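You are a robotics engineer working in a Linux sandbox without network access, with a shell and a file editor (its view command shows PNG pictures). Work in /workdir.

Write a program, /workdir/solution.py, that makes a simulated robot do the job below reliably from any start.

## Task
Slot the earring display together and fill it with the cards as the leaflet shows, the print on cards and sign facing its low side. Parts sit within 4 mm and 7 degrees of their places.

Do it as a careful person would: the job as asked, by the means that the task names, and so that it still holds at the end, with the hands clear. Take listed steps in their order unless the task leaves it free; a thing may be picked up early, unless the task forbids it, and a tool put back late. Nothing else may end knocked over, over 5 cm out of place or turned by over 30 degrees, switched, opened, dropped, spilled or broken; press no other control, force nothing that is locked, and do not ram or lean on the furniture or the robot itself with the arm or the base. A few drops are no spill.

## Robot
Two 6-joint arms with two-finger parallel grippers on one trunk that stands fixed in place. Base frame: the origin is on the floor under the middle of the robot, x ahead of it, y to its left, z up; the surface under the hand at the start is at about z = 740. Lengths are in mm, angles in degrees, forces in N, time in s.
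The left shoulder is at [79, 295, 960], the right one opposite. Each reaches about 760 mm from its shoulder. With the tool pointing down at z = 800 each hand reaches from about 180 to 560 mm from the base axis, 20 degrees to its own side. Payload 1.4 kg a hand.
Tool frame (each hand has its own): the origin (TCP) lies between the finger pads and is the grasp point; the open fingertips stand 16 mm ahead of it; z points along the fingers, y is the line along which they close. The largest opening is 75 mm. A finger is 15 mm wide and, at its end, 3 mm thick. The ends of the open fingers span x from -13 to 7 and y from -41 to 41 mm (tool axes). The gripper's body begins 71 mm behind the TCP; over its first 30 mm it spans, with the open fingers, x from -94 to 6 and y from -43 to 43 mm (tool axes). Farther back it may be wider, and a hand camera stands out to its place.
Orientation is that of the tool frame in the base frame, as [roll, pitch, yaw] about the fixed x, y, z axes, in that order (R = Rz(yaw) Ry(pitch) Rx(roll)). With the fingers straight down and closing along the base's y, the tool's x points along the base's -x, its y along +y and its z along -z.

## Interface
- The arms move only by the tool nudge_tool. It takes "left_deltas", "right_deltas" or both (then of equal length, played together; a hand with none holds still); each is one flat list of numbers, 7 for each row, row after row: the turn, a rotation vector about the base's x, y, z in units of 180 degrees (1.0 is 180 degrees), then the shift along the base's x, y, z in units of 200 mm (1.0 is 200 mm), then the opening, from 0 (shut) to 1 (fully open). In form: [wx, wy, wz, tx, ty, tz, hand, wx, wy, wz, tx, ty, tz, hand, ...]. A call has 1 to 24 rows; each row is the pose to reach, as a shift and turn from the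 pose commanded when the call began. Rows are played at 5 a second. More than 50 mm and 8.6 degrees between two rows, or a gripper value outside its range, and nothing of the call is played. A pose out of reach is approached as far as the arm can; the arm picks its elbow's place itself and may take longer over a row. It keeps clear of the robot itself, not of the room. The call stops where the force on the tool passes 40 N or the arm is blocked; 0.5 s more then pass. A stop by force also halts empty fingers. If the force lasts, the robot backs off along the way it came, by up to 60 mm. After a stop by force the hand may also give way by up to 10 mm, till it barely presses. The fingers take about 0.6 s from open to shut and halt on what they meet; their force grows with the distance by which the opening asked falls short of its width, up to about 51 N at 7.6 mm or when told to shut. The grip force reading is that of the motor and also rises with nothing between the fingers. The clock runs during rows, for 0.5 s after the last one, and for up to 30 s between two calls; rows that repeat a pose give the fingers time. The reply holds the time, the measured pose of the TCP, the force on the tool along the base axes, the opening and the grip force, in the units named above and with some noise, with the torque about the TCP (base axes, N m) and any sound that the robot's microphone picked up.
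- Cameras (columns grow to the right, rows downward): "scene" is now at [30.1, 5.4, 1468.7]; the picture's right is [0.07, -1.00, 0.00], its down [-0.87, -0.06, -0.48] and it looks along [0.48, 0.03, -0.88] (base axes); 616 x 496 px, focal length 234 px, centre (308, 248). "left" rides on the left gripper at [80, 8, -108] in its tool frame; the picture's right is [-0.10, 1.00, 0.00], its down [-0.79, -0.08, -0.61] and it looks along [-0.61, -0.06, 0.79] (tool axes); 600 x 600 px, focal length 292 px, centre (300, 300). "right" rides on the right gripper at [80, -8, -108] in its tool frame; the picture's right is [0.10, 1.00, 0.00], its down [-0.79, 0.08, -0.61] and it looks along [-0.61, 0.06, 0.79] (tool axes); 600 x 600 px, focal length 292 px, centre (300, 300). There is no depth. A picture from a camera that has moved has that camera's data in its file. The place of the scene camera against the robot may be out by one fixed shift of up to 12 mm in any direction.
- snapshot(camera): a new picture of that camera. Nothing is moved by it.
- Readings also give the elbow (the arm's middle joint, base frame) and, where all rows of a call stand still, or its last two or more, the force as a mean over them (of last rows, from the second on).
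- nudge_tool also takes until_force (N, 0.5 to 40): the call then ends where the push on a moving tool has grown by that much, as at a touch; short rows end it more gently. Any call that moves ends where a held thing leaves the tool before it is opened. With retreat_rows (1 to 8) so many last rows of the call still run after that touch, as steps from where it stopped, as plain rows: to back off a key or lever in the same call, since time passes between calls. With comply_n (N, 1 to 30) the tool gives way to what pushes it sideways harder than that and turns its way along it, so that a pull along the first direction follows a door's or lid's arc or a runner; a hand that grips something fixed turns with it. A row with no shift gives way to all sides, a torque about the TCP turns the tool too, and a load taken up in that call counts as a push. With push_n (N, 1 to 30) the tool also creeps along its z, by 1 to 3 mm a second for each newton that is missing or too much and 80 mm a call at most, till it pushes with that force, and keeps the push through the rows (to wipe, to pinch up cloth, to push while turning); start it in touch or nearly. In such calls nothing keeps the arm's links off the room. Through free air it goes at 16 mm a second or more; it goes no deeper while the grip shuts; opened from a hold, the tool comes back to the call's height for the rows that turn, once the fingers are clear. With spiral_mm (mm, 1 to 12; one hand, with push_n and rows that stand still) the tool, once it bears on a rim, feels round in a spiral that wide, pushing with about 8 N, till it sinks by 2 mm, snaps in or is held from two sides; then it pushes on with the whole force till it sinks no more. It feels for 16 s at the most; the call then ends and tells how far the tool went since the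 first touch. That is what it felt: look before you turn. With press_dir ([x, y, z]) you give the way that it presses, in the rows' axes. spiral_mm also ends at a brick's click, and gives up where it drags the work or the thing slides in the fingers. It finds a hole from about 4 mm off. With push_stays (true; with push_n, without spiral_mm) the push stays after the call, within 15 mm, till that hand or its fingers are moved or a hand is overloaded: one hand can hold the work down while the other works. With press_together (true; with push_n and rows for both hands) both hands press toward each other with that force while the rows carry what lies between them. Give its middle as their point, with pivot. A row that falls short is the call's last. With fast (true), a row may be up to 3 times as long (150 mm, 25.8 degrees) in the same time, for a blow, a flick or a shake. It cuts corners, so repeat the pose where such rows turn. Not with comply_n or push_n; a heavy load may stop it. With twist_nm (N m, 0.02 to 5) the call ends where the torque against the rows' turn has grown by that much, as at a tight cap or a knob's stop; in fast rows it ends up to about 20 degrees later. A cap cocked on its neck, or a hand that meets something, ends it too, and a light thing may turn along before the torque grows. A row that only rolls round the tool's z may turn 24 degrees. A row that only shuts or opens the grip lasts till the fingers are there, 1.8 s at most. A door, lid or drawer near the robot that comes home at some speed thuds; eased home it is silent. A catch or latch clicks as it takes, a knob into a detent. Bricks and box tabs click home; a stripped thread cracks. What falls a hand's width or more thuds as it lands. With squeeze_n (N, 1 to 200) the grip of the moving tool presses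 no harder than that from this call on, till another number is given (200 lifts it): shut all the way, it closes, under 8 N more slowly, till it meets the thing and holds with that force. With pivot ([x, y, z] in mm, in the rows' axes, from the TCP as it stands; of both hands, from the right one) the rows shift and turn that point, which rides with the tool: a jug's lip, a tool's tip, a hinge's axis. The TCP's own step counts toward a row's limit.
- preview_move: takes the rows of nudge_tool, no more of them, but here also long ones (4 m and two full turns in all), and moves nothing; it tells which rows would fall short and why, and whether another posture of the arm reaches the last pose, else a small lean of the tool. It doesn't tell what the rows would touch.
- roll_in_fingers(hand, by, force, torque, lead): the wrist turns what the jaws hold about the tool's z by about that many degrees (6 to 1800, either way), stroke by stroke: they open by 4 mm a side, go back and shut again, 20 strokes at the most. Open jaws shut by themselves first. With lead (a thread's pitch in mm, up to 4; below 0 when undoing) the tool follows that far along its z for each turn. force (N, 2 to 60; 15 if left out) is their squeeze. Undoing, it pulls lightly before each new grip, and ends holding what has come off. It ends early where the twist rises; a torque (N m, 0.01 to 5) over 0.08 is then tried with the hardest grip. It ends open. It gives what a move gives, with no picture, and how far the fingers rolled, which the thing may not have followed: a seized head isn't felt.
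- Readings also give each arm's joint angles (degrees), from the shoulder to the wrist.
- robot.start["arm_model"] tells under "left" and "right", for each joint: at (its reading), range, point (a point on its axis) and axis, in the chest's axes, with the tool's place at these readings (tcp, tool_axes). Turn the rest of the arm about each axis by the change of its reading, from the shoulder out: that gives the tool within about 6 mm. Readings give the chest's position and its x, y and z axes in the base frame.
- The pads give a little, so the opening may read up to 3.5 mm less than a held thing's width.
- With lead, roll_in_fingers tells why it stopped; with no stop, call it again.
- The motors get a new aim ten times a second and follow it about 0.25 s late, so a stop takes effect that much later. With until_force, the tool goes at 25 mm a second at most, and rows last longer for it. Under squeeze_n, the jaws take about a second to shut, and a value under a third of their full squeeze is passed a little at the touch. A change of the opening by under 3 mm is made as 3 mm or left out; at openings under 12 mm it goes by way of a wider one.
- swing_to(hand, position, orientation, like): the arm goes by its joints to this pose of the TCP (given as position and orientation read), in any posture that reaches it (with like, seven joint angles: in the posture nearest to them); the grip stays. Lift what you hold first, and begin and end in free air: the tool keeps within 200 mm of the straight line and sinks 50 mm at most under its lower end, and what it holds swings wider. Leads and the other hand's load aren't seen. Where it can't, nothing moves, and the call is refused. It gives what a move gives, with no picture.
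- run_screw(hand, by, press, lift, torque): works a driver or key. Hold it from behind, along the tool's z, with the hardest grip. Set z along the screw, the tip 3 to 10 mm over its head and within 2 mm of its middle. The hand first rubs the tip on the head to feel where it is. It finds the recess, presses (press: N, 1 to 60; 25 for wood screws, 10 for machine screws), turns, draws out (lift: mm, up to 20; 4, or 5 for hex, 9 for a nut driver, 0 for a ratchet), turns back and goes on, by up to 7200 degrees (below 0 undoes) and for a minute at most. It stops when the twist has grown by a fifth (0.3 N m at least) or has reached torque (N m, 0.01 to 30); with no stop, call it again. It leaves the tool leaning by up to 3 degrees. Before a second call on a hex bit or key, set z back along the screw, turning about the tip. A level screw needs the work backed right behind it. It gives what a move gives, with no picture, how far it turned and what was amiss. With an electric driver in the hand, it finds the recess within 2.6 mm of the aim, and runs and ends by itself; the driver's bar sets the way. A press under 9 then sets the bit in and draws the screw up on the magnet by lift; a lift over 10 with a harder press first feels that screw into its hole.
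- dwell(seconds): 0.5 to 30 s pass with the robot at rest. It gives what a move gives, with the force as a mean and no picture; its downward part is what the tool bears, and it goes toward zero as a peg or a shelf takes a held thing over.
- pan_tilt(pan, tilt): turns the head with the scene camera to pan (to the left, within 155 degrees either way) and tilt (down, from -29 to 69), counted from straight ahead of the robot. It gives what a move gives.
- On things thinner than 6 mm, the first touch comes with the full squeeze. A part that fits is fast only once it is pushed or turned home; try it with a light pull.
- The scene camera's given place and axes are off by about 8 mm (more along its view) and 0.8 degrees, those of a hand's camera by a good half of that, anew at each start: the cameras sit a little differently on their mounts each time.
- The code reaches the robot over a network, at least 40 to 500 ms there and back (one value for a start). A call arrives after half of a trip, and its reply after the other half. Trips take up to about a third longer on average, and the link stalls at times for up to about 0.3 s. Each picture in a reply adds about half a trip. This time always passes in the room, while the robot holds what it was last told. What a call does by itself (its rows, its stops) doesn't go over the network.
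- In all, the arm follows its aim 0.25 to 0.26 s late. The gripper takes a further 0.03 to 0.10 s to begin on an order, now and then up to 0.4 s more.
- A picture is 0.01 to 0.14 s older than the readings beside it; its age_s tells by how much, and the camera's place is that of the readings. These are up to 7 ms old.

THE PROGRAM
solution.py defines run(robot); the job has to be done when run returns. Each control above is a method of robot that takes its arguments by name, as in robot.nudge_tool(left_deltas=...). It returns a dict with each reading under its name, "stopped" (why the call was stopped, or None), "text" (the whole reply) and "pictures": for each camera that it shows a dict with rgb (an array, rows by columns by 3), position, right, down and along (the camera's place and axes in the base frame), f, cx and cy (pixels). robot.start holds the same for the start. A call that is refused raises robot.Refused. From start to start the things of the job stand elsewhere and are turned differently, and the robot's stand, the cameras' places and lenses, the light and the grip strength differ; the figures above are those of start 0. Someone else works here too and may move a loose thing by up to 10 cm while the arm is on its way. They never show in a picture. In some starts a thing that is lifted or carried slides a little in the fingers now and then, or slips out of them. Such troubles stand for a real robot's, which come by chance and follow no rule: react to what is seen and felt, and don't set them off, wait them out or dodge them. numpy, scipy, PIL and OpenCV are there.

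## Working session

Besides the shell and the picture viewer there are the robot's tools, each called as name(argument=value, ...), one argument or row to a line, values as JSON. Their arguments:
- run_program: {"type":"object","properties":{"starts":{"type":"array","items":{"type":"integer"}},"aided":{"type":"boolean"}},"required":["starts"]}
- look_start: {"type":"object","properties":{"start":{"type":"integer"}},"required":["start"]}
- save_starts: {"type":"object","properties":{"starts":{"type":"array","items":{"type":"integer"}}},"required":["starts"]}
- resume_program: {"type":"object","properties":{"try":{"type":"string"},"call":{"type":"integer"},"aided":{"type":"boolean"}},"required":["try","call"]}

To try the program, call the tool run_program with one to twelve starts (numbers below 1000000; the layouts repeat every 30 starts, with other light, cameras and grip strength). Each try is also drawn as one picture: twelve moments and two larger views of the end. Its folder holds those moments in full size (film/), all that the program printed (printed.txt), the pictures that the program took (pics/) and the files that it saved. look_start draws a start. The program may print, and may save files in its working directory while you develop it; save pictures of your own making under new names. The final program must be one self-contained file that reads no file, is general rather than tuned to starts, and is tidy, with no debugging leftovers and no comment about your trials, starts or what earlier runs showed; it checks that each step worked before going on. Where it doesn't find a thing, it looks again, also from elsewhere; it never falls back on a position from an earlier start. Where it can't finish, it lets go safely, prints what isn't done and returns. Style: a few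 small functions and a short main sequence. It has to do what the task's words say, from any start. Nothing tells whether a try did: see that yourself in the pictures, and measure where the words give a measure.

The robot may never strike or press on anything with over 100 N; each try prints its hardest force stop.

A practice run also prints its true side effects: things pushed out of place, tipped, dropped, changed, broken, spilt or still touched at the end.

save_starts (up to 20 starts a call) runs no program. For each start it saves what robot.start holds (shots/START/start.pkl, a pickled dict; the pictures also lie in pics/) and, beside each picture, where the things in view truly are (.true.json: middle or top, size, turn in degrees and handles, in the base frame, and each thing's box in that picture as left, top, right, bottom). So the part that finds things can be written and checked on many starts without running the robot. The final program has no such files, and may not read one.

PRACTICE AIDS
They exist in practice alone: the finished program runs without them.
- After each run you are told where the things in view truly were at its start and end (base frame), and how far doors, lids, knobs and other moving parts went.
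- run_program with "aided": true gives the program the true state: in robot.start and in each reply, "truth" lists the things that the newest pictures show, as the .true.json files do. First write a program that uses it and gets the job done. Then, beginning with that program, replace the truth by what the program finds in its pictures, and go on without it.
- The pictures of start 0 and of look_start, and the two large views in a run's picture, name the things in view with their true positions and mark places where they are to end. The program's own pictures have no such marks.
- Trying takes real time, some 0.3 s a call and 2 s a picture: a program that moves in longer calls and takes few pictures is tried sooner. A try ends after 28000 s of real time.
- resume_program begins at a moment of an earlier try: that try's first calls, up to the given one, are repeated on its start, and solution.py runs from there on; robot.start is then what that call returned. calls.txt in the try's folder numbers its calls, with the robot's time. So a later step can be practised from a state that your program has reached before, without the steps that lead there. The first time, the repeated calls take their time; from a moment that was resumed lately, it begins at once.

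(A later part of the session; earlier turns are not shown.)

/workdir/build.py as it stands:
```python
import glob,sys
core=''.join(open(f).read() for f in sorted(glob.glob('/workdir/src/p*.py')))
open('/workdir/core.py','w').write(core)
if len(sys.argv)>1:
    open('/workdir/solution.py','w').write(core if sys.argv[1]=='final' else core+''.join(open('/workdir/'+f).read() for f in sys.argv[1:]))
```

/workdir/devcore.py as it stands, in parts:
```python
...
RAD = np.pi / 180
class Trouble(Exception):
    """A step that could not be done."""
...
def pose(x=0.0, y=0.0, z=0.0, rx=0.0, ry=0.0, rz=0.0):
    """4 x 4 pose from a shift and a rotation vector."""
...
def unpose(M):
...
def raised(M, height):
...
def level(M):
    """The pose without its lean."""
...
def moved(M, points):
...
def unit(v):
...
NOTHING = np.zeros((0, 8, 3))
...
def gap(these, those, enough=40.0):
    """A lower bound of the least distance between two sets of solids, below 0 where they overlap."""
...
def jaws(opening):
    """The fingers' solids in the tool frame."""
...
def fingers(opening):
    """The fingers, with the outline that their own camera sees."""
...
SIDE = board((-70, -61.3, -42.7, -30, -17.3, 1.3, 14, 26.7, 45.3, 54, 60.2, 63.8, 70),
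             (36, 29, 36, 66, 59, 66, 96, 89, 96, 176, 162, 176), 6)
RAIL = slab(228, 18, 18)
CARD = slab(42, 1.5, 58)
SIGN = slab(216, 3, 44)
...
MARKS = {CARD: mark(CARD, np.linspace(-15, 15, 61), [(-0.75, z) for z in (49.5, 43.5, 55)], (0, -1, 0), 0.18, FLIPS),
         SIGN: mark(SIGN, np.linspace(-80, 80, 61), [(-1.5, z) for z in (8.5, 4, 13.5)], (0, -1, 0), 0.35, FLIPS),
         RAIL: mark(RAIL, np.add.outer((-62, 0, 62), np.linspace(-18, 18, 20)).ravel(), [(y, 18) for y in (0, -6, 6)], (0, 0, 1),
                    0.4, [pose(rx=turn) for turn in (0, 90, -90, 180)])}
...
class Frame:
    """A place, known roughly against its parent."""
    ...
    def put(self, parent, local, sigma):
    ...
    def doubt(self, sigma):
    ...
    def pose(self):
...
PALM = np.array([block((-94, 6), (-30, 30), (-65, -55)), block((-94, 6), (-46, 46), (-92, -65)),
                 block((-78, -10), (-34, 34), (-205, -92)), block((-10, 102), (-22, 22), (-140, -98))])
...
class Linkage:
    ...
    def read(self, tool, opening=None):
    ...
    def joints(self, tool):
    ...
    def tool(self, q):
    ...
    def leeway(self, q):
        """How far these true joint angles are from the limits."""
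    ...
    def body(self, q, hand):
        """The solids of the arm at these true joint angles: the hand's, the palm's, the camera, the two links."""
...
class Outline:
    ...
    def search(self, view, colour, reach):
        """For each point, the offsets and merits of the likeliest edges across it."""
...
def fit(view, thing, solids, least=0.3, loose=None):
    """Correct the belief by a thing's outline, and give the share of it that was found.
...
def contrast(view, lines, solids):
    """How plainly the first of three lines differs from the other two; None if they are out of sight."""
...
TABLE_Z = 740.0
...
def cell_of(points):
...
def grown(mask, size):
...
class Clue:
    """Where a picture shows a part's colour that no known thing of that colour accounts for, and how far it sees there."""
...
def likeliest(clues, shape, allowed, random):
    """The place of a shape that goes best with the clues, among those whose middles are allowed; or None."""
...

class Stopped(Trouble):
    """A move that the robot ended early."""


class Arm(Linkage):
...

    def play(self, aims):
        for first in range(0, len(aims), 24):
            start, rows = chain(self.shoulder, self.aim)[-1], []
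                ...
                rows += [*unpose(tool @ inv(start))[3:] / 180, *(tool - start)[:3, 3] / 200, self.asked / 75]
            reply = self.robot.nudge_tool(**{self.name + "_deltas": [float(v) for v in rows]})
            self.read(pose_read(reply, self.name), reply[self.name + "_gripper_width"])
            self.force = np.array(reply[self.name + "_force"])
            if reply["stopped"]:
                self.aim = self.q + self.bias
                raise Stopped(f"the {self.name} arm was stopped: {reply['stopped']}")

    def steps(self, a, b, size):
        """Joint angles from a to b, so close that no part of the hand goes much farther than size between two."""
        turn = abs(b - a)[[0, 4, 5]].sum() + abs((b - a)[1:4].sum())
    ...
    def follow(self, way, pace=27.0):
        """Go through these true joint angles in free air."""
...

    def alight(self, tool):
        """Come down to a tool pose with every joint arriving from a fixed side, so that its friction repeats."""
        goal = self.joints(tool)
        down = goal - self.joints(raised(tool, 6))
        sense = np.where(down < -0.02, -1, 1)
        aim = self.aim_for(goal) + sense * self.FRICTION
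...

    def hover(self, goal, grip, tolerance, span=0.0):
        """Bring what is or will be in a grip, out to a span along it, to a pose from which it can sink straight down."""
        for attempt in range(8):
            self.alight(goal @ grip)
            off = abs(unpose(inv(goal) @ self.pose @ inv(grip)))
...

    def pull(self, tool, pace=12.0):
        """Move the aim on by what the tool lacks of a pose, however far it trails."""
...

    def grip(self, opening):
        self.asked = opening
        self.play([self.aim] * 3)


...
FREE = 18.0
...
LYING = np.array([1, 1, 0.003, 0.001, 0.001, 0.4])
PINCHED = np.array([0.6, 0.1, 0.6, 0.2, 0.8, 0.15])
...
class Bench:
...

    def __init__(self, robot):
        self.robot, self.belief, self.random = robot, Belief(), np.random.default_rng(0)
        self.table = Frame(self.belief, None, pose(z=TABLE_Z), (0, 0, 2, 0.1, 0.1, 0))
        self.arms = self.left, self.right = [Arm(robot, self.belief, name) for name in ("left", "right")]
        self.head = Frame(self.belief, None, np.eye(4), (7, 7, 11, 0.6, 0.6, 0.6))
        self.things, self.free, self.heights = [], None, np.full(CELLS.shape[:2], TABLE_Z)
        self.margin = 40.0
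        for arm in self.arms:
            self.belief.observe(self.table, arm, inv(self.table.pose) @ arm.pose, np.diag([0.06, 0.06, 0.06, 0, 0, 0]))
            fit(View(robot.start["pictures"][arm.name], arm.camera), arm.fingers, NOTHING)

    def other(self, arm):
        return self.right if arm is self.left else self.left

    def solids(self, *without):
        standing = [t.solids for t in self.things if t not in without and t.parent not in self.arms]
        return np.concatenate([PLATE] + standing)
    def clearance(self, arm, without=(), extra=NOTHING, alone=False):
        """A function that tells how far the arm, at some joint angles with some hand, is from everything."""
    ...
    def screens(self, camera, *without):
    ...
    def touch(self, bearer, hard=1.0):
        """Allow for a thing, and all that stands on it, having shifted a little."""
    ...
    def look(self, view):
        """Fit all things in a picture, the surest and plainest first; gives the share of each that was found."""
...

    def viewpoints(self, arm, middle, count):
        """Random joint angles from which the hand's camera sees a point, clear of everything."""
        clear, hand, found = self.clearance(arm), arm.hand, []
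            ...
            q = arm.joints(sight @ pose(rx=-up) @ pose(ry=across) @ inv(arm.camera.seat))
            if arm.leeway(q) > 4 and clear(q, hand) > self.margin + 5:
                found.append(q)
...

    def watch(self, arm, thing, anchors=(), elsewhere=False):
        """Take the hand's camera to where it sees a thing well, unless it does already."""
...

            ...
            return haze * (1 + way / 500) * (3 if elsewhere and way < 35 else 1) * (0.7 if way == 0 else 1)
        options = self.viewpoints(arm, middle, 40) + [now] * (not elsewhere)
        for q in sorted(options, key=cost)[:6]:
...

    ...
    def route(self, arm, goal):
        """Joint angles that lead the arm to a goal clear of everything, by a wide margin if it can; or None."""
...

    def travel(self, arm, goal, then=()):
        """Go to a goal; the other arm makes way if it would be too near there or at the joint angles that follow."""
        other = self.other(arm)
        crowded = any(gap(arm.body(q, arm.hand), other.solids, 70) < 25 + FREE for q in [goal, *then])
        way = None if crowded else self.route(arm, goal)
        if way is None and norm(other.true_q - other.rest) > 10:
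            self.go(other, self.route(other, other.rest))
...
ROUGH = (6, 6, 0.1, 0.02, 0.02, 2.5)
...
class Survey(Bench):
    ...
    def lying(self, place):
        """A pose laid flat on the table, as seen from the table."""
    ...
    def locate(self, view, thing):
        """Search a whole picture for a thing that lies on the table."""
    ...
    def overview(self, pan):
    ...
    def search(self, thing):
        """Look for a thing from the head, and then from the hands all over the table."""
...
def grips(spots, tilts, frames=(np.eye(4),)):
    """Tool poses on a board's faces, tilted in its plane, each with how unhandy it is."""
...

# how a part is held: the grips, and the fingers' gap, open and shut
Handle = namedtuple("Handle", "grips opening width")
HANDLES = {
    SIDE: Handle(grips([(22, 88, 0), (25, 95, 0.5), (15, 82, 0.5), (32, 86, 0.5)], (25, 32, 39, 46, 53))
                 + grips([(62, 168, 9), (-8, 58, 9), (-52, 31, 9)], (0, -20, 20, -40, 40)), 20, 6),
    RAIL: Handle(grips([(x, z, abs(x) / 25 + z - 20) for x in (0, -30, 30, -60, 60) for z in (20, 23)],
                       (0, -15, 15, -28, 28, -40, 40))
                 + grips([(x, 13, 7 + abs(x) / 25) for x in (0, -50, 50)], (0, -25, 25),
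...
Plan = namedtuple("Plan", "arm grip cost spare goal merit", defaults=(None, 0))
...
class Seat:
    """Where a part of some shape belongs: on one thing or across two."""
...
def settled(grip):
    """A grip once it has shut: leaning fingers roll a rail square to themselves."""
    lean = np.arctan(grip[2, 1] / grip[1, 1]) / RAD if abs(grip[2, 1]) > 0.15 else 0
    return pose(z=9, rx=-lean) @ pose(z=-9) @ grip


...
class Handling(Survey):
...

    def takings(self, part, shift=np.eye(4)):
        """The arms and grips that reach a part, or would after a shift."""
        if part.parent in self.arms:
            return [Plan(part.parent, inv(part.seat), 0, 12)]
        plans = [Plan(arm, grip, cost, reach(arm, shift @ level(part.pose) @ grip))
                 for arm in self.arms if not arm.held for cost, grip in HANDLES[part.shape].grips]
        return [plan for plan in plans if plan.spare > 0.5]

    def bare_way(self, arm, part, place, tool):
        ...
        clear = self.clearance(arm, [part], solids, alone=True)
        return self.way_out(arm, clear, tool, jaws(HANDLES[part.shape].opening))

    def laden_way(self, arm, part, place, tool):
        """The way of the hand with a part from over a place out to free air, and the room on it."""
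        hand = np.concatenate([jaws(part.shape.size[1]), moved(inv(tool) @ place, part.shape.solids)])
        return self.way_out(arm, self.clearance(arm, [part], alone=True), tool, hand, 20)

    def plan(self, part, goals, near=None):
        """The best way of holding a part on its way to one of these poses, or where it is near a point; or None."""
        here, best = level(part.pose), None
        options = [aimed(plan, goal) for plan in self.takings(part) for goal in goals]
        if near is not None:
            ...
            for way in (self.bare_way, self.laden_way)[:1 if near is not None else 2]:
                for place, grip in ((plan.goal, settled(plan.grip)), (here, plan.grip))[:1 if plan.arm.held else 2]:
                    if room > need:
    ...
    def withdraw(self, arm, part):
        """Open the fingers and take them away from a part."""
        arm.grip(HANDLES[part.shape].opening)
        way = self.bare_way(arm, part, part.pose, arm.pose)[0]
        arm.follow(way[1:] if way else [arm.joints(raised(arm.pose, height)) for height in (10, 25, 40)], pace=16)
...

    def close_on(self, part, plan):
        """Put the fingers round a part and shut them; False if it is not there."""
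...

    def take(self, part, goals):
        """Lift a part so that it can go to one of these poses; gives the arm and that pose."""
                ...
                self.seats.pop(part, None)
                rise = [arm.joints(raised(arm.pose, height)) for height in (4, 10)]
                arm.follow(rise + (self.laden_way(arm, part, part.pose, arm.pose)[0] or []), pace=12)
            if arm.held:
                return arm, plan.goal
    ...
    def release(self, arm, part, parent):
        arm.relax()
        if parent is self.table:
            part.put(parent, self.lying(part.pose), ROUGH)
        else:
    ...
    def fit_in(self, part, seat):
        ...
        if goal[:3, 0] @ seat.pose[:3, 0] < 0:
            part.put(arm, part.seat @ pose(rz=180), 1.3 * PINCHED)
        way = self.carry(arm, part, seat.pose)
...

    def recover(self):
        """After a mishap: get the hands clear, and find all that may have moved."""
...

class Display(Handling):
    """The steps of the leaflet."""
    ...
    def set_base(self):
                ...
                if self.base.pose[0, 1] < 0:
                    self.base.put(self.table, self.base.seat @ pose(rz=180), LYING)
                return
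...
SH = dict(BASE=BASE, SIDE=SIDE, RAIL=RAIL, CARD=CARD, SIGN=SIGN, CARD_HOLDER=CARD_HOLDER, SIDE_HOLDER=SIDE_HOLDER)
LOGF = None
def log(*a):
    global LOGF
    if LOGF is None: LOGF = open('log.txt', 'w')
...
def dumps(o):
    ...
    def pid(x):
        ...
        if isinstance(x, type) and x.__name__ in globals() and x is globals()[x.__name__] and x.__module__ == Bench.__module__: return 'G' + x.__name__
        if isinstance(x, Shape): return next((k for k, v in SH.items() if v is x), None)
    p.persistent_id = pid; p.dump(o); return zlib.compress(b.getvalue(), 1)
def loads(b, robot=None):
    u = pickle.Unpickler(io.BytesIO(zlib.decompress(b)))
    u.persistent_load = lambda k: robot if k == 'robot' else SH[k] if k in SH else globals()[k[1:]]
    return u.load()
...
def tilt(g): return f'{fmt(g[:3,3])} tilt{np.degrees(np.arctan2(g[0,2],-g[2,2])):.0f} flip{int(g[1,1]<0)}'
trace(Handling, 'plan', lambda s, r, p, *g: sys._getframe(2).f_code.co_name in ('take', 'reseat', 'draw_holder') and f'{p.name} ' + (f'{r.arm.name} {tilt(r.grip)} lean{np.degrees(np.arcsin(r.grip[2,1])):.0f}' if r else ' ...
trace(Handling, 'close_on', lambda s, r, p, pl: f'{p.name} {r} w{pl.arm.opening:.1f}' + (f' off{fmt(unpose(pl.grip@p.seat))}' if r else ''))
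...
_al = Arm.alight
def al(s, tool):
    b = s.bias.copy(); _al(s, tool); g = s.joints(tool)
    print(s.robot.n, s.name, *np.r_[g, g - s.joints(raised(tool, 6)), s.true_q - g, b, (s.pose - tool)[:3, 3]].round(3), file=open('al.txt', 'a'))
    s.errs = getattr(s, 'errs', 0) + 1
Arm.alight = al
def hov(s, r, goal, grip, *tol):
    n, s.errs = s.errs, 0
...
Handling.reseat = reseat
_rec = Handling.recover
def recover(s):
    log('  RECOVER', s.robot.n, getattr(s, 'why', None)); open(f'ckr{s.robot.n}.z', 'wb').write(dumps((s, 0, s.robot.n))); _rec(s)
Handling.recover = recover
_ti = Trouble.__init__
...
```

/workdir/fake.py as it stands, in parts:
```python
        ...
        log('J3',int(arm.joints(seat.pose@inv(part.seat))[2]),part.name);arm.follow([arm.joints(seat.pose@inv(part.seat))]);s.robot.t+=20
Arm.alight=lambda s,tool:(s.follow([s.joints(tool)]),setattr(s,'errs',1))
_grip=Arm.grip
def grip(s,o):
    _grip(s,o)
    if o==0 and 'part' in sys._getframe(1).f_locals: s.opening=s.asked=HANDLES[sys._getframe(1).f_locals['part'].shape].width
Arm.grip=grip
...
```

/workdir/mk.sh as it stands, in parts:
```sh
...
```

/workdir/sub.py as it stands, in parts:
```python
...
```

```bash
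cd /workdir && mv src/p8_job.py src/p9_job.py && python3 - <<'E'
from sub import sub
# arm
sub(4,'''    def play(self, aims):
''','''    def play(self, aims, **options):
''')
sub(4,'''[float(v) for v in rows]})''','''[float(v) for v in rows]}, **options)''')
sub(4,'''    def alight(self, tool):
        """Come down to a tool pose with every joint arriving from a fixed side, so that its friction repeats."""
        goal = self.joints(tool)
        down = goal - self.joints(raised(tool, 6))
''','''    def alight(self, tool, up):
        """Come down to a tool pose with every joint arriving from a fixed side, so that its friction repeats."""
        goal = self.joints(tool)
        down = goal - self.joints(pose(*6 * unit(np.array(up))) @ tool)
''')
sub(4,'''    def hover(self, goal, grip, tolerance, span=0.0):''','''    def hover(self, goal, grip, tolerance, span=0.0, up=(0, 0, 1)):''')
sub(4,'''self.alight(goal @ grip)''','''self.alight(goal @ grip, up)''')
sub(4,'''    def grip(self, opening):
        self.asked = opening
        self.play([self.aim] * 3)''','''    def grip(self, opening, force=200):
        self.asked = opening
        self.play([self.aim] * (3 if force > 50 else 12), squeeze_n=force)''')
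sub(4,'''            if reply["stopped"]:
                self.aim = self.q + self.bias
                raise Stopped(f"the {self.name} arm was stopped: {reply['stopped']}")
''','''            if reply["stopped"]:
                self.aim = self.q + self.bias
                raise Stopped(f"the {self.name} arm was stopped: {reply['stopped']}")
            if self.held and self.opening < SHUT:
                raise Stopped(f"the {self.held.name} has slipped out")
''')
sub(4,'''class Stopped(Trouble):''','''SHUT = 0.3


class Stopped(Trouble):''')
# handling
sub(7,'''# how a part is held: the grips, and the fingers' gap, open and shut
Handle = namedtuple("Handle", "grips opening width")''','''# how a part is held: the grips; the fingers' gap, open and shut; their force; how far they bear down on what it lies on
Handle = namedtuple("Handle", "grips opening width force sink", defaults=(200, 0))''')
sub(7,'''    """A grip once it has shut: leaning fingers roll a rail square to themselves."""
    lean = np.arctan(grip[2, 1] / grip[1, 1]) / RAD if abs(grip[2, 1]) > 0.15 else 0
    return pose(z=9, rx=-lean) @ pose(z=-9) @ grip
''','''    """A grip once it has shut: leaning fingers roll a part square to themselves."""
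    face = grip[abs(grip[:3, 1]).argmax(), :3]
    return grip @ pose(z=13.5, rx=np.arctan(face[2] / face[1]) / RAD) @ pose(z=-13.5)
''')
sub(7,'''    def takings(self, part, shift=np.eye(4)):
        """The arms and grips that reach a part, or would after a shift."""
        if part.parent in self.arms:
            return [Plan(part.parent, inv(part.seat), 0, 12)]
        plans = [Plan(arm, grip, cost, reach(arm, shift @ level(part.pose) @ grip))
                 for arm in self.arms if not arm.held for cost, grip in HANDLES[part.shape].grips]
''','''    def __init__(self, robot):
        super().__init__(robot)
        for part in [self.base, self.sign] + self.sides + self.rails + self.cards:
            part.handle = HANDLES[part.shape]

    def stance(self, part):
        """The pose by which a part is taken; one that stands in its place rights itself in the fingers."""
        return part.pose if part.parent is self.floor else level(part.pose)

    def takings(self, part, shift=np.eye(4)):
        """The arms and grips that reach a part, or would after a shift."""
        if part.parent in self.arms:
            return [Plan(part.parent, inv(part.seat), 0, 12)]
        plans = [Plan(arm, grip, cost, reach(arm, shift @ self.stance(part) @ grip))
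                 for arm in self.arms if not arm.held for cost, grip in part.handle.grips]
''')
sub(7,'''jaws(HANDLES[part.shape].opening))

    def laden''','''jaws(part.handle.opening))

    def laden''')
sub(7,'''np.concatenate([jaws(part.shape.size[1]), moved''','''np.concatenate([jaws(part.handle.width), moved''')
sub(7,'''    def plan(self, part, goals, near=None):''','''    def plan(self, part, goals, near=None, takings=None):''')
sub(7,'''        here, best = level(part.pose), None
        options = [aimed(plan, goal) for plan in self.takings(part) for goal in goals]''','''        here, best = self.stance(part), None
        options = [aimed(plan, goal) for plan in takings or self.takings(part) for goal in goals]''')
sub(7,'''[:1 if plan.arm.held else 2]''','''[:1 if part.parent in self.arms else 2]''')
sub(7,'''        arm.grip(HANDLES[part.shape].opening)
        way = self.bare_way(arm, part, part.pose''','''        arm.grip(part.handle.opening)
        way = self.bare_way(arm, part, part.pose''')
s=open('src/p7_handling.py').read()
a=s.index('    def close_on(');b=s.index('    def take(')
s=s[:a]+'''    def pinch(self, arm, part, place, grip, over):
        """From a shift over a part's place, put the fingers round it and shut them; False if it is not between them."""
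        handle, goal = part.handle, raised(place, -part.handle.sink) @ grip
        arm.hover(pose(*over) @ place, grip, (1.5, 1.0, 2.5, 1, 1, 1), up=over)
        arm.pull(goal)
        if (arm.pose - place @ grip)[:3, 3] @ unit(over) > (0 if handle.sink else 1.5):
            arm.pull(goal)
        off = unpose(inv(arm.pose) @ part.pose @ grip) * (1, 0, 1, 0, 1, 0)
        arm.grip(0, handle.force)
        self.touch(part.bearer, 4)
        if not max(handle.width - 2.5, SHUT) < arm.opening < handle.width + 1.5:
            return False
        part.put(arm, pose(*off) @ inv(settled(grip)), (1.3 + 8 * abs(grip[2, 1])) * PINCHED)
        arm.held = part
        return True

    def close_on(self, part, plan):
        """Go to a part and take hold of it; False if it is not there."""
        arm, grip, bearer = plan.arm, plan.grip, part.bearer
        way = self.bare_way(arm, part, self.stance(part), self.stance(part) @ grip)[0]
        if way is None:
            return False
        arm.grip(part.handle.opening)
        self.travel(arm, way[-1], way)
        if not self.confirm(arm, bearer):
            return False
        way = self.bare_way(arm, part, self.stance(part), self.stance(part) @ grip)[0] or way
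        if len(way) > 4:
            arm.follow(way[:2:-1], pace=16)
            if not self.confirm(arm, bearer):
                return False
        place = pose(*0.6 * ((part.pose - self.stance(part)) @ grip)[:3, 3]) @ self.stance(part)
        if not self.pinch(arm, part, place, grip, (arm.tool(way[2]) - arm.tool(way[0]))[:3, 3]):
            self.withdraw(arm, part)
        return arm.held is part

'''+s[b:]
a=s.index('    def recover(')
s=s[:a].rstrip()+'\n'
open('src/p7_handling.py','w').write(s)
sub(7,'''            part.put(arm, part.seat @ pose(rz=180), 1.3 * PINCHED)''','''            part.turn(pose(rz=180))''')
sub(9,'''                    self.base.put(self.table, self.base.seat @ pose(rz=180), LYING)''','''                    self.base.turn(pose(rz=180))''')
sub(9,'class Display(Handling)','class Display(Rescue)')
sub(5,'''        self.arms = self.left''','''        self.floor = Frame(self.belief, self.table, np.eye(4), np.zeros(6))  # what has fallen lies on this, any way round
        self.arms = self.left''')
sub(5,'''    def viewpoints(self, arm, middle, count):
        """Random joint angles from which the hand's camera sees a point, clear of everything."""''','''    def viewpoints(self, arm, middle, front, count):
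        """Random joint angles from which the hand's camera sees a point, if need be from a front, clear of everything."""''')
sub(5,'''            if arm.leeway(q) > 4 and clear(q, hand) > self.margin + 5:''','''            if arm.leeway(q) > 4 and (front is None or sight[:3, 2] @ front < -0.6) and clear(q, hand) > self.margin + 5:''')
sub(5,'''anchors=(), elsewhere=False):''','''anchors=(), elsewhere=False, front=None):''')
sub(5,'''self.viewpoints(arm, middle, 40)''','''self.viewpoints(arm, middle, front, 40)''')
open('src/p8_rescue.py','w').write('''

# ---------------------------------------------------------------- parts that slip out of the fingers

def rims(spots, leans):
    """Tool poses on a board's faces at points (x, z, outward angle) of its rim, leaning out of its plane."""
    return [(2 + abs(tilt) / 20 + abs(lean) / 6, pose(x, 0, z, ry=angle + tilt) @ pose(rx=lean) @ pose(z=2 + abs(lean) / 4, rz=flip) @ pose(ry=180))
            for x, z, angle in spots for tilt in (0, -25, 25, -50, 50) for lean in leans for flip in (0, 180)]


def across(spots, depth, faces=(90, -90)):
    """Tool poses at points (x, z, angle) of a lying board that close in its plane, their tips some way behind its middle."""
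    return [(4 + abs(tilt) / 8, pose(x, 0, z, ry=angle) @ pose(rx=face) @ pose(z=abs(tilt) / 10 - depth, rz=flip) @ pose(ry=tilt) @ pose(z=16, ry=180))
            for x, z, angle in spots for face in faces for tilt in (0, -12, 12, -24, 24) for flip in (0, 180)]


LEANS = (0, -18, 18, -36, 36)
STUDS = Handle(across([(0, 28.7, 90)], -0.75, [90]), 36, 27, 3, 2.5)
EDGES = Handle(across([(0, 29, 90)], 0.75), 52, 42, 2, 2.5)
HOLDS = {CARD: [Handle(rims([(0, 58, 0), (0, 0, 180)] + [(x * 21, z, x * 90) for x in (-1, 1) for z in (9, 49)], LEANS), 14, 1.5), STUDS, EDGES],
         SIGN: [Handle(rims([(x, z, a) for x in (0, -50, 50) for z, a in ((44, 0), (0, 180))] + [(108, 22, 90), (-108, 22, -90)], LEANS), 16, 3),
                Handle(across([(x, 22, 0) for x in (0, -35, 35, -70, 70)], 1.5), 56, 44, 8, 2.5)],
         SIDE: [Handle(rims([(x, 0, 180) for x in (-30, 20)] + [(70, z, 90) for z in (30, 80, 140)] + [(-70, 18, -90), (-24, 66, -45), (20, 96, -45), (54, 140, -90)], LEANS), 20, 6),
                Handle(across([(-24, 33, 0)], 3), 75, 66, 200, 2), Handle(across([(42, 80, 90)], 3), 68, 56, 200, 2),
                Handle(across([(62, 115, 90), (62, 145, 90)], 3), 30, 16, 200, 2)],
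         RAIL: [Handle([(cost + 1, turn @ grip) for turn in MARKS[RAIL].turns for cost, grip in HANDLES[RAIL].grips], 32, 18)]}
ROUGHLY = np.array([2.5, 2.5, 2.5, 5, 5, 5])


def middle(part):
    return part.solids.mean((0, 1))


class Rescue(Handling):
    """Finds a part that has fallen, and gets it back into a good grip."""

    def __init__(self, robot):
        super().__init__(robot)
        self.goals, self.oriented = [], True

    def orient(self, view, part):
        """Count a part the way round that its mark shows."""
        if not self.oriented:
            mark, solids = MARKS[part.shape], np.concatenate([self.screens(view.camera), part.solids])
            contrasts = [contrast(view, moved(part.pose @ turn, mark.lines), solids) for turn in mark.turns]
            scores = [0 if c is None else c / mark.least - 1 for c in contrasts]
            part.turn(mark.turns[np.argmax(scores)])
            self.oriented = max(scores) > 0.2

    def find_fallen(self, part):
        """Look from the head and from the hands until two views agree on how a part lies."""
        self.things = [thing for thing in self.things if thing is not part]
        near, ground, clues, last = middle(part), grown(self.free, 30) > 0, [], None
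        alike = np.concatenate([NOTHING] + [thing.solids for thing in self.things if thing.colour == part.colour])

        def allowed(points):
            return (norm((points - near)[:, :2], axis=1) < 280) & ground[cell_of(points)] & (points[:, 2] < TABLE_Z + 200)
        part.put(self.floor, pose(z=TABLE_Z - near[2] + 30) @ inv(self.floor.pose) @ part.pose, ROUGHLY)
        for attempt in range(9):
            eye = sorted(self.arms, key=lambda arm: norm(arm.shoulder[:3, 3] - middle(part)))[attempt % 3 == 0]
            if attempt:
                self.watch(eye, part, elsewhere=True)
            view = self.view(eye) if attempt else self.overview(0)
            self.look(view)
            clues.append(Clue(view, part.colour, self.screens(view.camera), alike))
            place = likeliest(clues, part.shape, allowed, self.random)
            if place is not None:
                part.put(self.floor, inv(self.floor.pose) @ place, ROUGHLY)
                self.oriented = part.shape not in MARKS
                if attempt and (fit(view, part, np.concatenate([self.screens(view.camera), part.solids])) or 0) > 0.45:
                    self.orient(view, part)
                    if last is not None and norm(middle(part) - last) < 7:
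                        return self.things.append(part)
                    last = middle(part)
        raise Trouble(f"the {part.name} has fallen out of sight")

    def confirm(self, arm, thing):
        if thing.parent is not self.floor:
            return super().confirm(arm, thing)
        view = self.view(arm)
        if (self.look(view)[thing] or 0) > 0.4:
            self.orient(view, thing)
        return True

    def take_up(self, part):
        """Lift a fallen part by the best hold that it offers."""
        options = []
        for part.handle in [HANDLES[part.shape]] * self.oriented + HOLDS[part.shape]:
            if plan := self.plan(part, [part.pose], middle(part)):
                options.append((plan, part.handle))
        if not options:
            raise Trouble(f"the {part.name} has fallen out of reach")
        plan, part.handle = max(options, key=lambda option: option[0].merit)
        if not self.close_on(part, plan):
            raise Trouble(f"the {part.name} could not be picked up")
        self.lift(plan.arm, part)

    def meetings(self, arm, part):
        """Random joint angles that hold a part in the free air between the arms, each with the part's place."""
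        clear, hand = self.clearance(arm, alone=True), arm.hand
        back = pose(*-part.shape.solids.mean((0, 1)))
        for spot, turn in zip(self.random.uniform((280, -120, 900), (450, 120, 1080), (6000, 3)), Rotation.random(6000, self.random)):
            place = pose(*spot, *turn.as_rotvec(degrees=True)) @ back
            q = arm.joints(place @ inv(part.seat))
            if arm.leeway(q) > 10 and clear(q, hand) > FREE + 10:
                yield q, place

    def show(self, arm, part):
        """Hold a part up to the other hand's camera, till it is clear how it sits in the fingers."""
        eye = self.other(arm)
        for _ in range(5):
            normal = np.array([0, -1, 0]) if self.oriented else MARKS[part.shape].normal
            wanted = unit(np.array([-0.2, np.sign(eye.shoulder[1, 3]), 0.5]))

            def handiness(meeting):
                facing = meeting[1][:3, :3] @ normal @ wanted
                return (abs(facing) if self.oriented else facing) - norm(meeting[0] - arm.true_q) / 300
            self.travel(arm, max(self.meetings(arm, part), key=handiness)[0])
            part.doubt(ROUGHLY)
            self.look(self.view(arm))
            self.watch(eye, part, elsewhere=True, front=None if self.oriented else part.pose[:3, :3] @ normal)
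            view = self.view(eye)
            if (self.look(view)[part] or 0) > 0.4:
                self.orient(view, part)
                if self.oriented:
                    return
        raise Trouble(f"the {part.name} cannot be made out")

    def transfer(self, giver, part):
        """The best grip for the other hand on a held part, and the joint angles at which to offer it."""
        taker, hand = self.other(giver), np.concatenate([jaws(HANDLES[part.shape].opening), PALM])
        holding = moved(inv(part.seat), np.concatenate([jaws(giver.opening + 10), PALM]))
        rooms = [min(gap(moved(grip @ pose(z=-back), hand), holding) for back in (0, 30, 60)) for _, grip in HANDLES[part.shape].grips]
        takings = [Plan(taker, grip, cost - min(room, 20) / 4, 12) for room, (cost, grip) in zip(rooms, HANDLES[part.shape].grips) if room > 3]
        meetings, clear = list(self.meetings(giver, part)), self.clearance(taker, alone=True)
        while takings:
            grip, best = (self.plan(part, self.goals, takings=takings) or min(takings, key=lambda plan: plan.cost)).grip, (0, None)
            for q, place in meetings:
                ends = [taker.joints(place @ grip @ pose(z=-back)) for back in (0, 70)]
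                merit = min(*map(taker.leeway, ends), giver.leeway(q), 25) - norm(q - giver.true_q) / 40
                if merit > best[0] and min(clear(end, hand) for end in ends) > FREE:
                    apart = gap(taker.body(ends[0], NOTHING), giver.body(q, NOTHING), 60)
                    best = max(best, (merit - (60 - apart) / 3 if apart > 25 else 0, q), key=lambda b: b[0])
            if best[1] is not None:
                return grip, best[1]
            takings = [plan for plan in takings if plan.grip is not grip]
        raise Trouble(f"the {part.name} cannot be handed over")

    def hand_over(self, part):
        """Pass a part to the other hand."""
        giver, taker, former = part.parent, self.other(part.parent), part.handle
        self.show(giver, part)
        try:
            part.handle = HANDLES[part.shape]
            grip, offer = self.transfer(giver, part)
            self.travel(giver, offer)
            taker.grip(part.handle.opening)
            self.travel(taker, taker.joints(part.pose @ grip @ pose(z=-70)), stay=True)
            for back in (45, 24):
                part.doubt(ROUGHLY / 4)
                for eye in (giver, taker):
                    self.look(self.view(eye))
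                taker.follow([taker.joints(part.pose @ grip @ pose(z=-back))], pace=12)
            self.look(self.view(taker))
            self.pinch(taker, part, part.pose, grip, -20 * (part.pose @ grip)[:3, 2])
        finally:
            if part.parent is giver:
                part.handle = former
        leaving = giver if part.parent is taker else taker
        leaving.held = None
        leaving.grip(max(former.opening, HANDLES[part.shape].opening))
        leaving.follow([leaving.joints(leaving.pose @ pose(z=-back)) for back in range(10, 71, 15)], pace=12)
        self.travel(leaving, leaving.rest, stay=True)
        part.doubt(3 * PINCHED)

    def regrip(self, part):
        """Get a held part into a grip with which it can go to its goal."""
        for _ in range(4):
            if part.handle is HANDLES[part.shape] and (not self.goals or self.plan(part, self.goals)):
                return
            self.hand_over(part)
        raise Trouble(f"there is no good grip on the {part.name}")

    def take(self, part, goals):
        self.goals = goals()
        if part.parent in self.arms:
            self.regrip(part)
        return super().take(part, goals)

    def retrieve(self, part):
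        self.find_fallen(part)
        if part.shape is RAIL and self.oriented and part.pose[2, 2] > 0.99 and middle(part)[2] < TABLE_Z + 13:
            part.handle = HANDLES[RAIL]
            return part.put(self.table, self.lying(part.pose), ROUGH)
        self.take_up(part)
        self.regrip(part)

    def recover(self):
        """After a mishap: get the hands clear, find all that may have moved, and retrieve what has fallen."""
        for arm in self.arms:
            part, arm.claim, arm.held = arm.held, NOTHING, None
            arm.play([arm.aim] * 5)
            if part and arm.opening < SHUT:
                self.things.remove(part)
                self.seats.pop(part, None)
                part.put(self.floor, inv(self.floor.pose) @ part.pose, ROUGHLY)
            elif part is self.base or part in self.seats:
                self.release(arm, part, self.seats[part].parent if part in self.seats else self.table)
            else:
                arm.held = part
            if self.clearance(arm, alone=True)(arm.true_q, arm.hand) < FREE:
                arm.follow([arm.joints(raised(arm.pose, rise)) for rise in (5, 15, 30)], pace=12)
        view = self.overview(0)
        shares = self.look(view)
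        for thing in [self.base, self.stand, self.holder] + self.rails:
            if thing.parent is self.table and (shares.get(thing) or 0) < 0.4 and not self.locate(view, thing):
                self.search(thing)
        for part in self.sides + self.rails + self.cards + [self.sign]:
            if part.parent is self.floor:
                self.retrieve(part)
            elif part.parent in self.arms:
                self.regrip(part)
''')
sub(7,'''                rise = [arm.joints(raised(arm.pose, height)) for height in (4, 10)]
                arm.follow(rise + (self.laden_way(arm, part, part.pose, arm.pose)[0] or []), pace=12)
''','''                self.lift(arm, part)
''')
sub(7,'''    def take(self, part, goals):''','''    def lift(self, arm, part):
        rise = [arm.joints(raised(arm.pose, height)) for height in (4, 10)]
        arm.follow(rise + (self.laden_way(arm, part, part.pose, arm.pose)[0] or []), pace=12)

    def take(self, part, goals):''')
sub(5,'''    def travel(self, arm, goal, then=()):
        """Go to a goal; the other arm makes way if it would be too near there or at the joint angles that follow."""
        other = self.other(arm)
        crowded = any(gap(arm.body(q, arm.hand), other.solids, 70) < 25 + FREE for q in [goal, *then])
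        way = None if crowded else self.route(arm, goal)
        if way is None and norm(other.true_q - other.rest) > 10:''','''    def travel(self, arm, goal, then=(), stay=False):
        """Go to a goal; unless it is to stay, the other arm makes way if it is too near there or at the joint angles that follow."""
        other = self.other(arm)
        crowded = not stay and any(gap(arm.body(q, arm.hand), other.solids, 70) < 25 + FREE for q in [goal, *then])
        way = None if crowded else self.route(arm, goal)
        if way is None and not stay and norm(other.true_q - other.rest) > 10:''')
sub(7,'''        if parent is self.table:
            part.put(parent, self.lying(part.pose), ROUGH)''','''        if parent is self.table:
            part.put(parent, self.lying(part.pose), ROUGH)''')
# dev
sub('dev.py','''def al(s, tool):
    b = s.bias.copy(); _al(s, tool); g = s.joints(tool)
    print(s.robot.n, s.name, *np.r_[g, g - s.joints(raised(tool, 6)), s.true_q - g, b, (s.pose - tool)[:3, 3]].round(3), file=open('al.txt', 'a'))
''','''def al(s, tool, up):
    _al(s, tool, up)
''')
sub('dev.py','def hov(s, r, goal, grip, *tol):','def hov(s, r, goal, grip, *tol, **k):')
sub('dev.py','''lambda s, r, p, *g: sys._getframe(2).f_code.co_name in ('take', 'reseat', 'draw_holder')''','''lambda s, r, p, *g, **k: sys._getframe(2).f_code.co_name in ('take', 'reseat', 'draw_holder', 'take_up', 'transfer')''')
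sub('dev.py','_rec = Handling.recover','_rec = Rescue.recover');sub('dev.py','Handling.recover = recover','''Rescue.recover = recover
def lie(p): return f'mid{fmt(middle(p))} x{fmt(p.pose[:3,0]*10)} y{fmt(p.pose[:3,1]*10)} z{fmt(p.pose[:3,2]*10)}'
trace(Rescue, 'find_fallen', lambda s, r, p: f'{p.name} {lie(p)} oriented{s.oriented}')
trace(Rescue, 'orient', lambda s, r, v, p: f'{lie(p)} oriented{s.oriented}')
trace(Rescue, 'transfer', lambda s, r, g, p: f'{g.name} {tilt(r[0])} q{r[1].round().tolist()}')
trace(Rescue, 'hand_over', lambda s, r, p: f'{p.name} now {p.parent.name}')
trace(Handling, 'pinch', lambda s, r, arm, p, *a: (p.handle is not HANDLES[p.shape] or not r or all(a.held for a in s.arms)) and f'{p.name} {arm.name} {r} w{arm.opening:.1f}/{p.handle.width} F{fmt(arm.force)}')
''')
sub('dev.py','''        if isinstance(x, Shape): return''','''        if isinstance(x, Handle): return next((f'H{k}' for k, v in enumerate(ALLH) if v is x), None)
        if isinstance(x, Shape): return''')
sub('dev.py','''SH[k] if k in SH else globals''','''SH[k] if k in SH else ALLH[int(k[1:])] if k[0] == 'H' else globals''')
sub('dev.py','LOGF = None\n','LOGF = None\nALLH = list(HANDLES.values()) + sum(HOLDS.values(), [])\n')
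sub('fake.py','Arm.alight=lambda s,tool:','Arm.alight=lambda s,tool,up:')
sub('fake.py','def grip(s,o):\n    _grip(s,o)','def grip(s,o,*a):\n    _grip(s,o,*a)')
sub('fake.py',"HANDLES[sys._getframe(1).f_locals['part'].shape].width","sys._getframe(1).f_locals['part'].handle.width")
E
./mk.sh STOP=99; python3 - <<'E'
from devcore import *
for c,g in HANDLES[RAIL].grips[70::9]:
    lean = np.arctan(g[2, 1] / g[1, 1]) / RAD if abs(g[2, 1]) > 0.15 else 0
    old=pose(z=9, rx=-lean) @ pose(z=-9) @ g
    print(round(lean),unpose(settled(g)@inv(old)), settled(g)[:3,1], moved(inv(settled(g)),np.array([0,0,9.]))[1])
for h in HOLDS[CARD]:
    for c,g in h.grips[:30:7]: print(c,moved(g,np.array([0,0,16.])),g[:3,2],g[:3,1],settled(g)[:3,1])
E
```

```text
0 [0. 0. 0. 0. 0. 0.] [0. 1. 0.] 0.0
0 [-0. -0.  0.  0.  0.  0.] [-0. -1.  0.] 3.6739403974420615e-15
0 [0. 0. 0. 0. 0. 0.] [0. 1. 0.] 0.0
0 [-0.  0. -0.  0.  0.  0.] [-0. -1.  0.] -7.347880794884122e-15
0 [0. 0. 0. 0. 0. 0.] [0. 1. 0.] 0.0
0 [ 0. -0.  0.  0.  0.  0.] [-0. -1.  0.] 7.34788079488412e-15
0 [0. 0. 0. 0. 0. 0.] [0. 1. 0.] 0.0
0 [ 0. -0.  0.  0.  0.  0.] [-0. -1.  0.] 7.34788079488412e-15
-27 [  0.59  -0.32   0.47  -4.46  -2.43 -10.12] [ 0.18  0.98 -0.07] 0.9411070288723329
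-27 [-1.41  8.38 -1.98 -4.46  2.43 10.12] [ 0.18 -0.98  0.07] 7.917903556255791
-20 [ 0.25 -0.57  0.21 -3.42 -1.34 -7.57] [ 0.13  0.99 -0.06] 0.6445450223268124
-20 [-0.7   5.98 -1.15 -3.42  1.34  7.57] [ 0.13 -0.99  0.06] 5.975037068914122
-12 [ 0.06 -0.57  0.05 -2.11 -0.48 -4.58] [ 0.08  1.   -0.04] 0.3432148276840147
-12 [-0.22  3.41 -0.44 -2.11  0.48  4.58] [ 0.08 -1.    0.04] 3.6539854656053596
12 [ 0.06  0.57  0.05  2.11 -0.48  4.58] [-0.08  1.    0.04] -0.3432148276840147
12 [-0.22 -3.41 -0.44  2.11  0.48 -4.58] [-0.08 -1.   -0.04] -3.653985465605367
20 [ 0.25  0.57  0.21  3.42 -1.34  7.57] [-0.13  0.99  0.06] -0.6445450223268124
20 [-0.7  -5.98 -1.15  3.42  1.34 -7.57] [-0.13 -0.99 -0.06] -5.975037068914131
27 [ 0.59  0.32  0.47  4.46 -2.43 10.12] [-0.18  0.98  0.07] -0.9411070288723329
27 [ -1.41  -8.38  -1.98   4.46   2.43 -10.12] [-0.18 -0.98 -0.07] -7.9179035562558004
2.0 [ 0.  0. 44.] [ 0.  0. -1.] [0. 1. 0.] [0. 1. 0.]
8.0 [-0.   -2.94 53.95] [-0.   -0.59 -0.81] [-0.   -0.81  0.59] [-0. -1.  0.]
6.25 [ 3.82  2.94 49.81] [ 0.4   0.31 -0.86] [-0.13  0.95  0.28] [ 0.  1. -0.]
3.25 [-5.92  0.   45.31] [-0.42  0.   -0.91] [-0. -1.  0.] [-0. -1.  0.]
9.25 [-1.71  2.94 54.33] [-0.34  0.59 -0.73] [0.25 0.81 0.53] [0. 1. 0.]
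4.0 [ 0.   -0.75 28.7 ] [-0.  1. -0.] [1. 0. 0.] [1. 0. 0.]
7.0 [ 0.   -3.15 28.7 ] [-0.    0.91  0.41] [-1. -0.  0.] [-1. -0.  0.]
4.0 [-0.    0.75 29.  ] [-0.  1. -0.] [1. 0. 0.] [1. 0. 0.]
7.0 [ 0.   -1.65 29.  ] [-0.    0.91  0.41] [-1. -0.  0.] [-1. -0.  0.]
5.5 [ 0.    0.45 29.  ] [-0.   -0.98  0.21] [-1.  0. -0.] [-1.  0. -0.]
```

```bash
cd /workdir && python3 - <<'E'
from sub import sub
sub(7,'''    face = grip[abs(grip[:3, 1]).argmax(), :3]
    return grip @ pose(z=13.5, rx=np.arctan(face[2] / face[1]) / RAD) @ pose(z=-13.5)
''','''    face = grip[abs(grip[:3, 1]).argmax(), :3]
    axis = np.array([face[2], 0, -face[0]]) * np.sign(face[1])
    return grip @ pose(0, 0, 13.5, *unit(axis) * np.arcsin(norm(axis)) / RAD) @ pose(z=-13.5)
''')
E
./mk.sh STOP=99; python3 - <<'E'
from devcore import *
for c,g in HANDLES[RAIL].grips[130::19]:
    lean = np.arctan(g[2, 1] / g[1, 1]) / RAD if abs(g[2, 1]) > 0.15 else 0
    old=pose(z=9, rx=-lean) @ pose(z=-9) @ g
    print(round(lean),unpose(settled(g)@inv(old)), settled(g)[:3,1], moved(inv(settled(g)),np.array([0,0,9.]))[1])
E
cat > e7.py <<'E'

def free_spot(d, room=80):
    best=None
    for x,y in d.random.uniform((240,-200),(420,300),(600,2)):
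        P=pose(x,y,d.table.pose[2,3])
        g=gap(moved(P,CARD.solids),d.solids(),100)
        if d.free[cell_of(footprint(P,CARD,50))].all() and (best is None or g-abs(y)/20>best[0]): best=(g-abs(y)/20,P)
    log('spot',best[0],fmt(best[1][:3,3]));return best[1]
def topple(d,part,spot,up):
    """lay the part down so that it falls print up / down"""
    goals=[spot@pose(z=2,rz=a)@pose(rx=-25 if up else 25) for a in range(0,360,20)]
    if part.parent not in d.arms: d.take(part,lambda:[spot@pose(rz=a) for a in range(0,360,30)])
    arm=part.parent
    goal=max(goals,key=lambda g:min(reach(arm,g@inv(part.seat)),d.bare_way(arm,part,g,g@inv(part.seat))[1]))
    way=d.carry(arm,part,goal);arm.follow(way,pace=16);arm.hover(raised(goal,2),inv(part.seat),3)
    held=arm.held;arm.held=None;arm.grip(30);arm.follow([arm.joints(arm.pose@pose(z=-b)) for b in (15,30,45,60)],pace=16);arm.claim=NOTHING
    d.things.remove(part);part.put(d.floor,inv(d.floor.pose)@goal,ROUGHLY)
def EXTRA(d):
    spot=free_spot(d);allh=HOLDS[CARD];d.goals=[]
    for k,(up,hs) in enumerate([(1,[STUDS]),(0,[EDGES]),(1,[EDGES])]):
        part=d.cards[8-k];log('=== TEST',k,up,part.name);topple(d,part,spot,up);d.goals=[];HOLDS[CARD]=hs
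        for attempt in range(2):
            try: d.recover();break
            except Trouble as e: print(k,repr(e)[:150])
        print(k,part.name,'held',part.parent in d.arms,'usual',part.handle is HANDLES[CARD],d.robot.n)
        if part.parent in d.arms and part.handle is HANDLES[CARD]:
            slot=Seat(CARD,[d.holder],pose((66,0,-66)[k],-61.4,6));d.goals=[slot.pose];d.regrip(part);arm=part.parent
            arm.follow(d.carry(arm,part,slot.pose),pace=16);d.look(d.view(arm));arm.hover(raised(slot.pose,14),inv(part.seat),(.7,.6,3,1,.6,1.5));arm.pull(slot.pose@inv(part.seat),pace=3);d.release(arm,part,d.holder)
        else: break
E
./mk.sh STOP=1 && python3 build.py dev.py opt.py e7.py && python3 -c "import solution"
```

```text
0 [-0.  0.  0.  0.  0.  0.] [0. 1. 0.] 0.0
-27 [-0.    1.71  0.24  0.    0.    0.  ] [ 0. -1. -0.] 0.34723230702685626
-20 [0.   0.89 0.06 0.   0.   0.  ] [-0.  1. -0.] -0.26159235377119067
-12 [ 0.    0.26 -0.01  0.    0.    0.  ] [-0. -1.  0.] 0.15902019117563373
12 [ 0.   -0.    0.02  0.    0.    0.  ] [-0.  1.  0.] -0.10395584540887978
20 [ 0.   -0.46  0.14  0.    0.    0.  ] [-0. -1. -0.] 0.17101007166283463
27 [ 0.   -1.71  0.24  0.    0.    0.  ] [-0.  1. -0.] 0.34723230702685437
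```

run_program(
  starts=[2],
)

```text
start 2: the program ran to its end; ended at 170 s after 58 calls; force stops 0; side effects: none; picture: runs/030_start2/film.png
truly, at the start (base frame, mm): display base middle [553.0, 49.0, 751.0], turned -107.0 degrees; stepped side middle [584.0, -238.0, 834.0], turned -93.0 degrees; stepped side middle [581.0, -290.0, 834.0], turned -93.0 degrees; slotted rail middle [620.0, 407.0, 749.0], turned 82.0 degrees; slotted rail middle [352.0, 3.0, 749.0], turned -88.0 degrees; slotted rail middle [398.0, 160.0, 749.0], turned -90.0 degrees; green earring card middle [497.0, 326.0, 775.0], turned -90.0 degrees; green earring card middle [439.0, 391.0, 775.0], turned -90.0 degrees; green earring card middle [556.0, 260.0, 775.0], turned -90.0 degrees; yellow earring card middle [440.0, 259.0, 775.0], turned -90.0 degrees; yellow earring card middle [555.0, 392.0, 775.0], turned -90.0 degrees; yellow earring card middle [497.0, 392.0, 775.0], turned -90.0 degrees; red earring card middle [555.0, 326.0, 775.0], turned -90.0 degrees; red earring card middle [498.0, 260.0, 775.0], turned -90.0 degrees; red earring card middle [439.0, 325.0, 775.0], turned -90.0 degrees; blue sign middle [586.0, -186.0, 768.0], turned 177.0 degrees
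truly, at the end (base frame, mm): display base middle [553.0, 49.0, 751.0], turned -107.0 degrees; stepped side middle [584.0, -238.0, 834.0], turned -93.0 degrees; stepped side middle [581.0, -290.0, 834.0], turned -93.0 degrees; slotted rail middle [620.0, 407.0, 749.0], turned 82.0 degrees; slotted rail middle [352.0, 3.0, 749.0], turned -88.0 degrees; slotted rail middle [398.0, 160.0, 749.0], turned -90.0 degrees; green earring card middle [496.0, 325.0, 775.0], turned -90.0 degrees; green earring card middle [437.0, 391.0, 775.0], turned -90.0 degrees; green earring card middle [554.0, 259.0, 775.0], turned -90.0 degrees; yellow earring card middle [362.0, -170.0, 743.0], turned -18.0 degrees; yellow earring card middle [553.0, 391.0, 775.0], turned -90.0 degrees; yellow earring card middle [495.0, 391.0, 775.0], turned -90.0 degrees; red earring card middle [554.0, 325.0, 775.0], turned -90.0 degrees; red earring card middle [496.0, 259.0, 775.0], turned -90.0 degrees; red earring card middle [438.0, 325.0, 775.0], turned -90.0 degrees; blue sign middle [586.0, -186.0, 768.0], turned 177.0 degrees
FAILED in 1 the base TypeError("can't multiply sequence by non-int of type 'numpy.bool'")
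```

```bash
cd /workdir && tail -22 runs/030_start2/log.txt | cut -c1-220
```

```text
 58 t169 find_fallen yellow card mid[362.7 -169.7 740.3] x[9.6 -2.9 0.0] y[0.0 0.1 -10.0] z[2.9 9.6 0.1] orientedTrue cpu5
Traceback (most recent call last):
  File "solution.py", line 2328, in run
    if EXTRA: EXTRA(d)
              ~~~~~^^^
  File "solution.py", line 2356, in EXTRA
    try: d.recover();break
         ~~~~~~~~~^^
  File "solution.py", line 2304, in recover
    log('  RECOVER', s.robot.n, getattr(s, 'why', None)); open(f'ckr{s.robot.n}.z', 'wb').write(dumps((s, 0, s.robot.n))); _rec(s)
                                                                                                                           ~~~~^^^
  File "solution.py", line 1828, in recover
    self.retrieve(part)
    ~~~~~~~~~~~~~^^^^^^
  File "solution.py", line 1803, in retrieve
    self.take_up(part)
    ~~~~~~~~~~~~^^^^^^
  File "solution.py", line 1696, in take_up
    for part.handle in [HANDLES[part.shape]] * self.oriented + HOLDS[part.shape]:
                       ~~~~~~~~~~~~~~~~~~~~~~^~~~~~~~~~~~~~~
TypeError: can't multiply sequence by non-int of type 'numpy.bool'
```

```bash
cd /workdir && python3 - <<'E'
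from sub import sub
sub(8,'self.oriented = max(scores) > 0.2','self.oriented = bool(max(scores) > 0.2)')
E
./mk.sh STOP=1 && python3 build.py dev.py opt.py e7.py && python3 -c "import solution" && grep -c "bool(max" solution.py
```

```text
1
```

run_program(
  starts=[2],
)

```text
start 2: the program ran to its end; ended at 280 s after 91 calls; force stops 0; side effects: display yellow is still touched; picture: runs/031_start2/film.png
truly, at the start (base frame, mm): display base middle [553.0, 49.0, 751.0], turned -107.0 degrees; stepped side middle [584.0, -238.0, 834.0], turned -93.0 degrees; stepped side middle [581.0, -290.0, 834.0], turned -93.0 degrees; slotted rail middle [620.0, 407.0, 749.0], turned 82.0 degrees; slotted rail middle [352.0, 3.0, 749.0], turned -88.0 degrees; slotted rail middle [398.0, 160.0, 749.0], turned -90.0 degrees; green earring card middle [497.0, 326.0, 775.0], turned -90.0 degrees; green earring card middle [439.0, 391.0, 775.0], turned -90.0 degrees; green earring card middle [556.0, 260.0, 775.0], turned -90.0 degrees; yellow earring card middle [440.0, 259.0, 775.0], turned -90.0 degrees; yellow earring card middle [555.0, 392.0, 775.0], turned -90.0 degrees; yellow earring card middle [497.0, 392.0, 775.0], turned -90.0 degrees; red earring card middle [555.0, 326.0, 775.0], turned -90.0 degrees; red earring card middle [498.0, 260.0, 775.0], turned -90.0 degrees; red earring card middle [439.0, 325.0, 775.0], turned -90.0 degrees; blue sign middle [586.0, -186.0, 768.0], turned 177.0 degrees
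truly, at the end (base frame, mm): display base middle [553.0, 49.0, 751.0], turned -107.0 degrees; stepped side middle [584.0, -238.0, 834.0], turned -93.0 degrees; stepped side middle [581.0, -290.0, 834.0], turned -93.0 degrees; slotted rail middle [620.0, 407.0, 749.0], turned 82.0 degrees; slotted rail middle [352.0, 3.0, 749.0], turned -88.0 degrees; slotted rail middle [398.0, 160.0, 749.0], turned -90.0 degrees; green earring card middle [497.0, 326.0, 775.0], turned -90.0 degrees; green earring card middle [438.0, 391.0, 775.0], turned -90.0 degrees; green earring card middle [555.0, 260.0, 775.0], turned -90.0 degrees; yellow earring card middle [432.0, -116.0, 912.0], turned -95.0 degrees; yellow earring card middle [554.0, 392.0, 775.0], turned -90.0 degrees; yellow earring card middle [496.0, 392.0, 775.0], turned -90.0 degrees; red earring card middle [555.0, 326.0, 775.0], turned -90.0 degrees; red earring card middle [497.0, 260.0, 775.0], turned -90.0 degrees; red earring card middle [439.0, 325.0, 775.0], turned -90.0 degrees; blue sign middle [586.0, -186.0, 768.0], turned 177.0 degrees
0 Trouble('the yellow card cannot be handed over')
0 Trouble('the yellow card cannot be handed over')
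0 yellow card held True usual False 91
done 1 t 279 real 192
```

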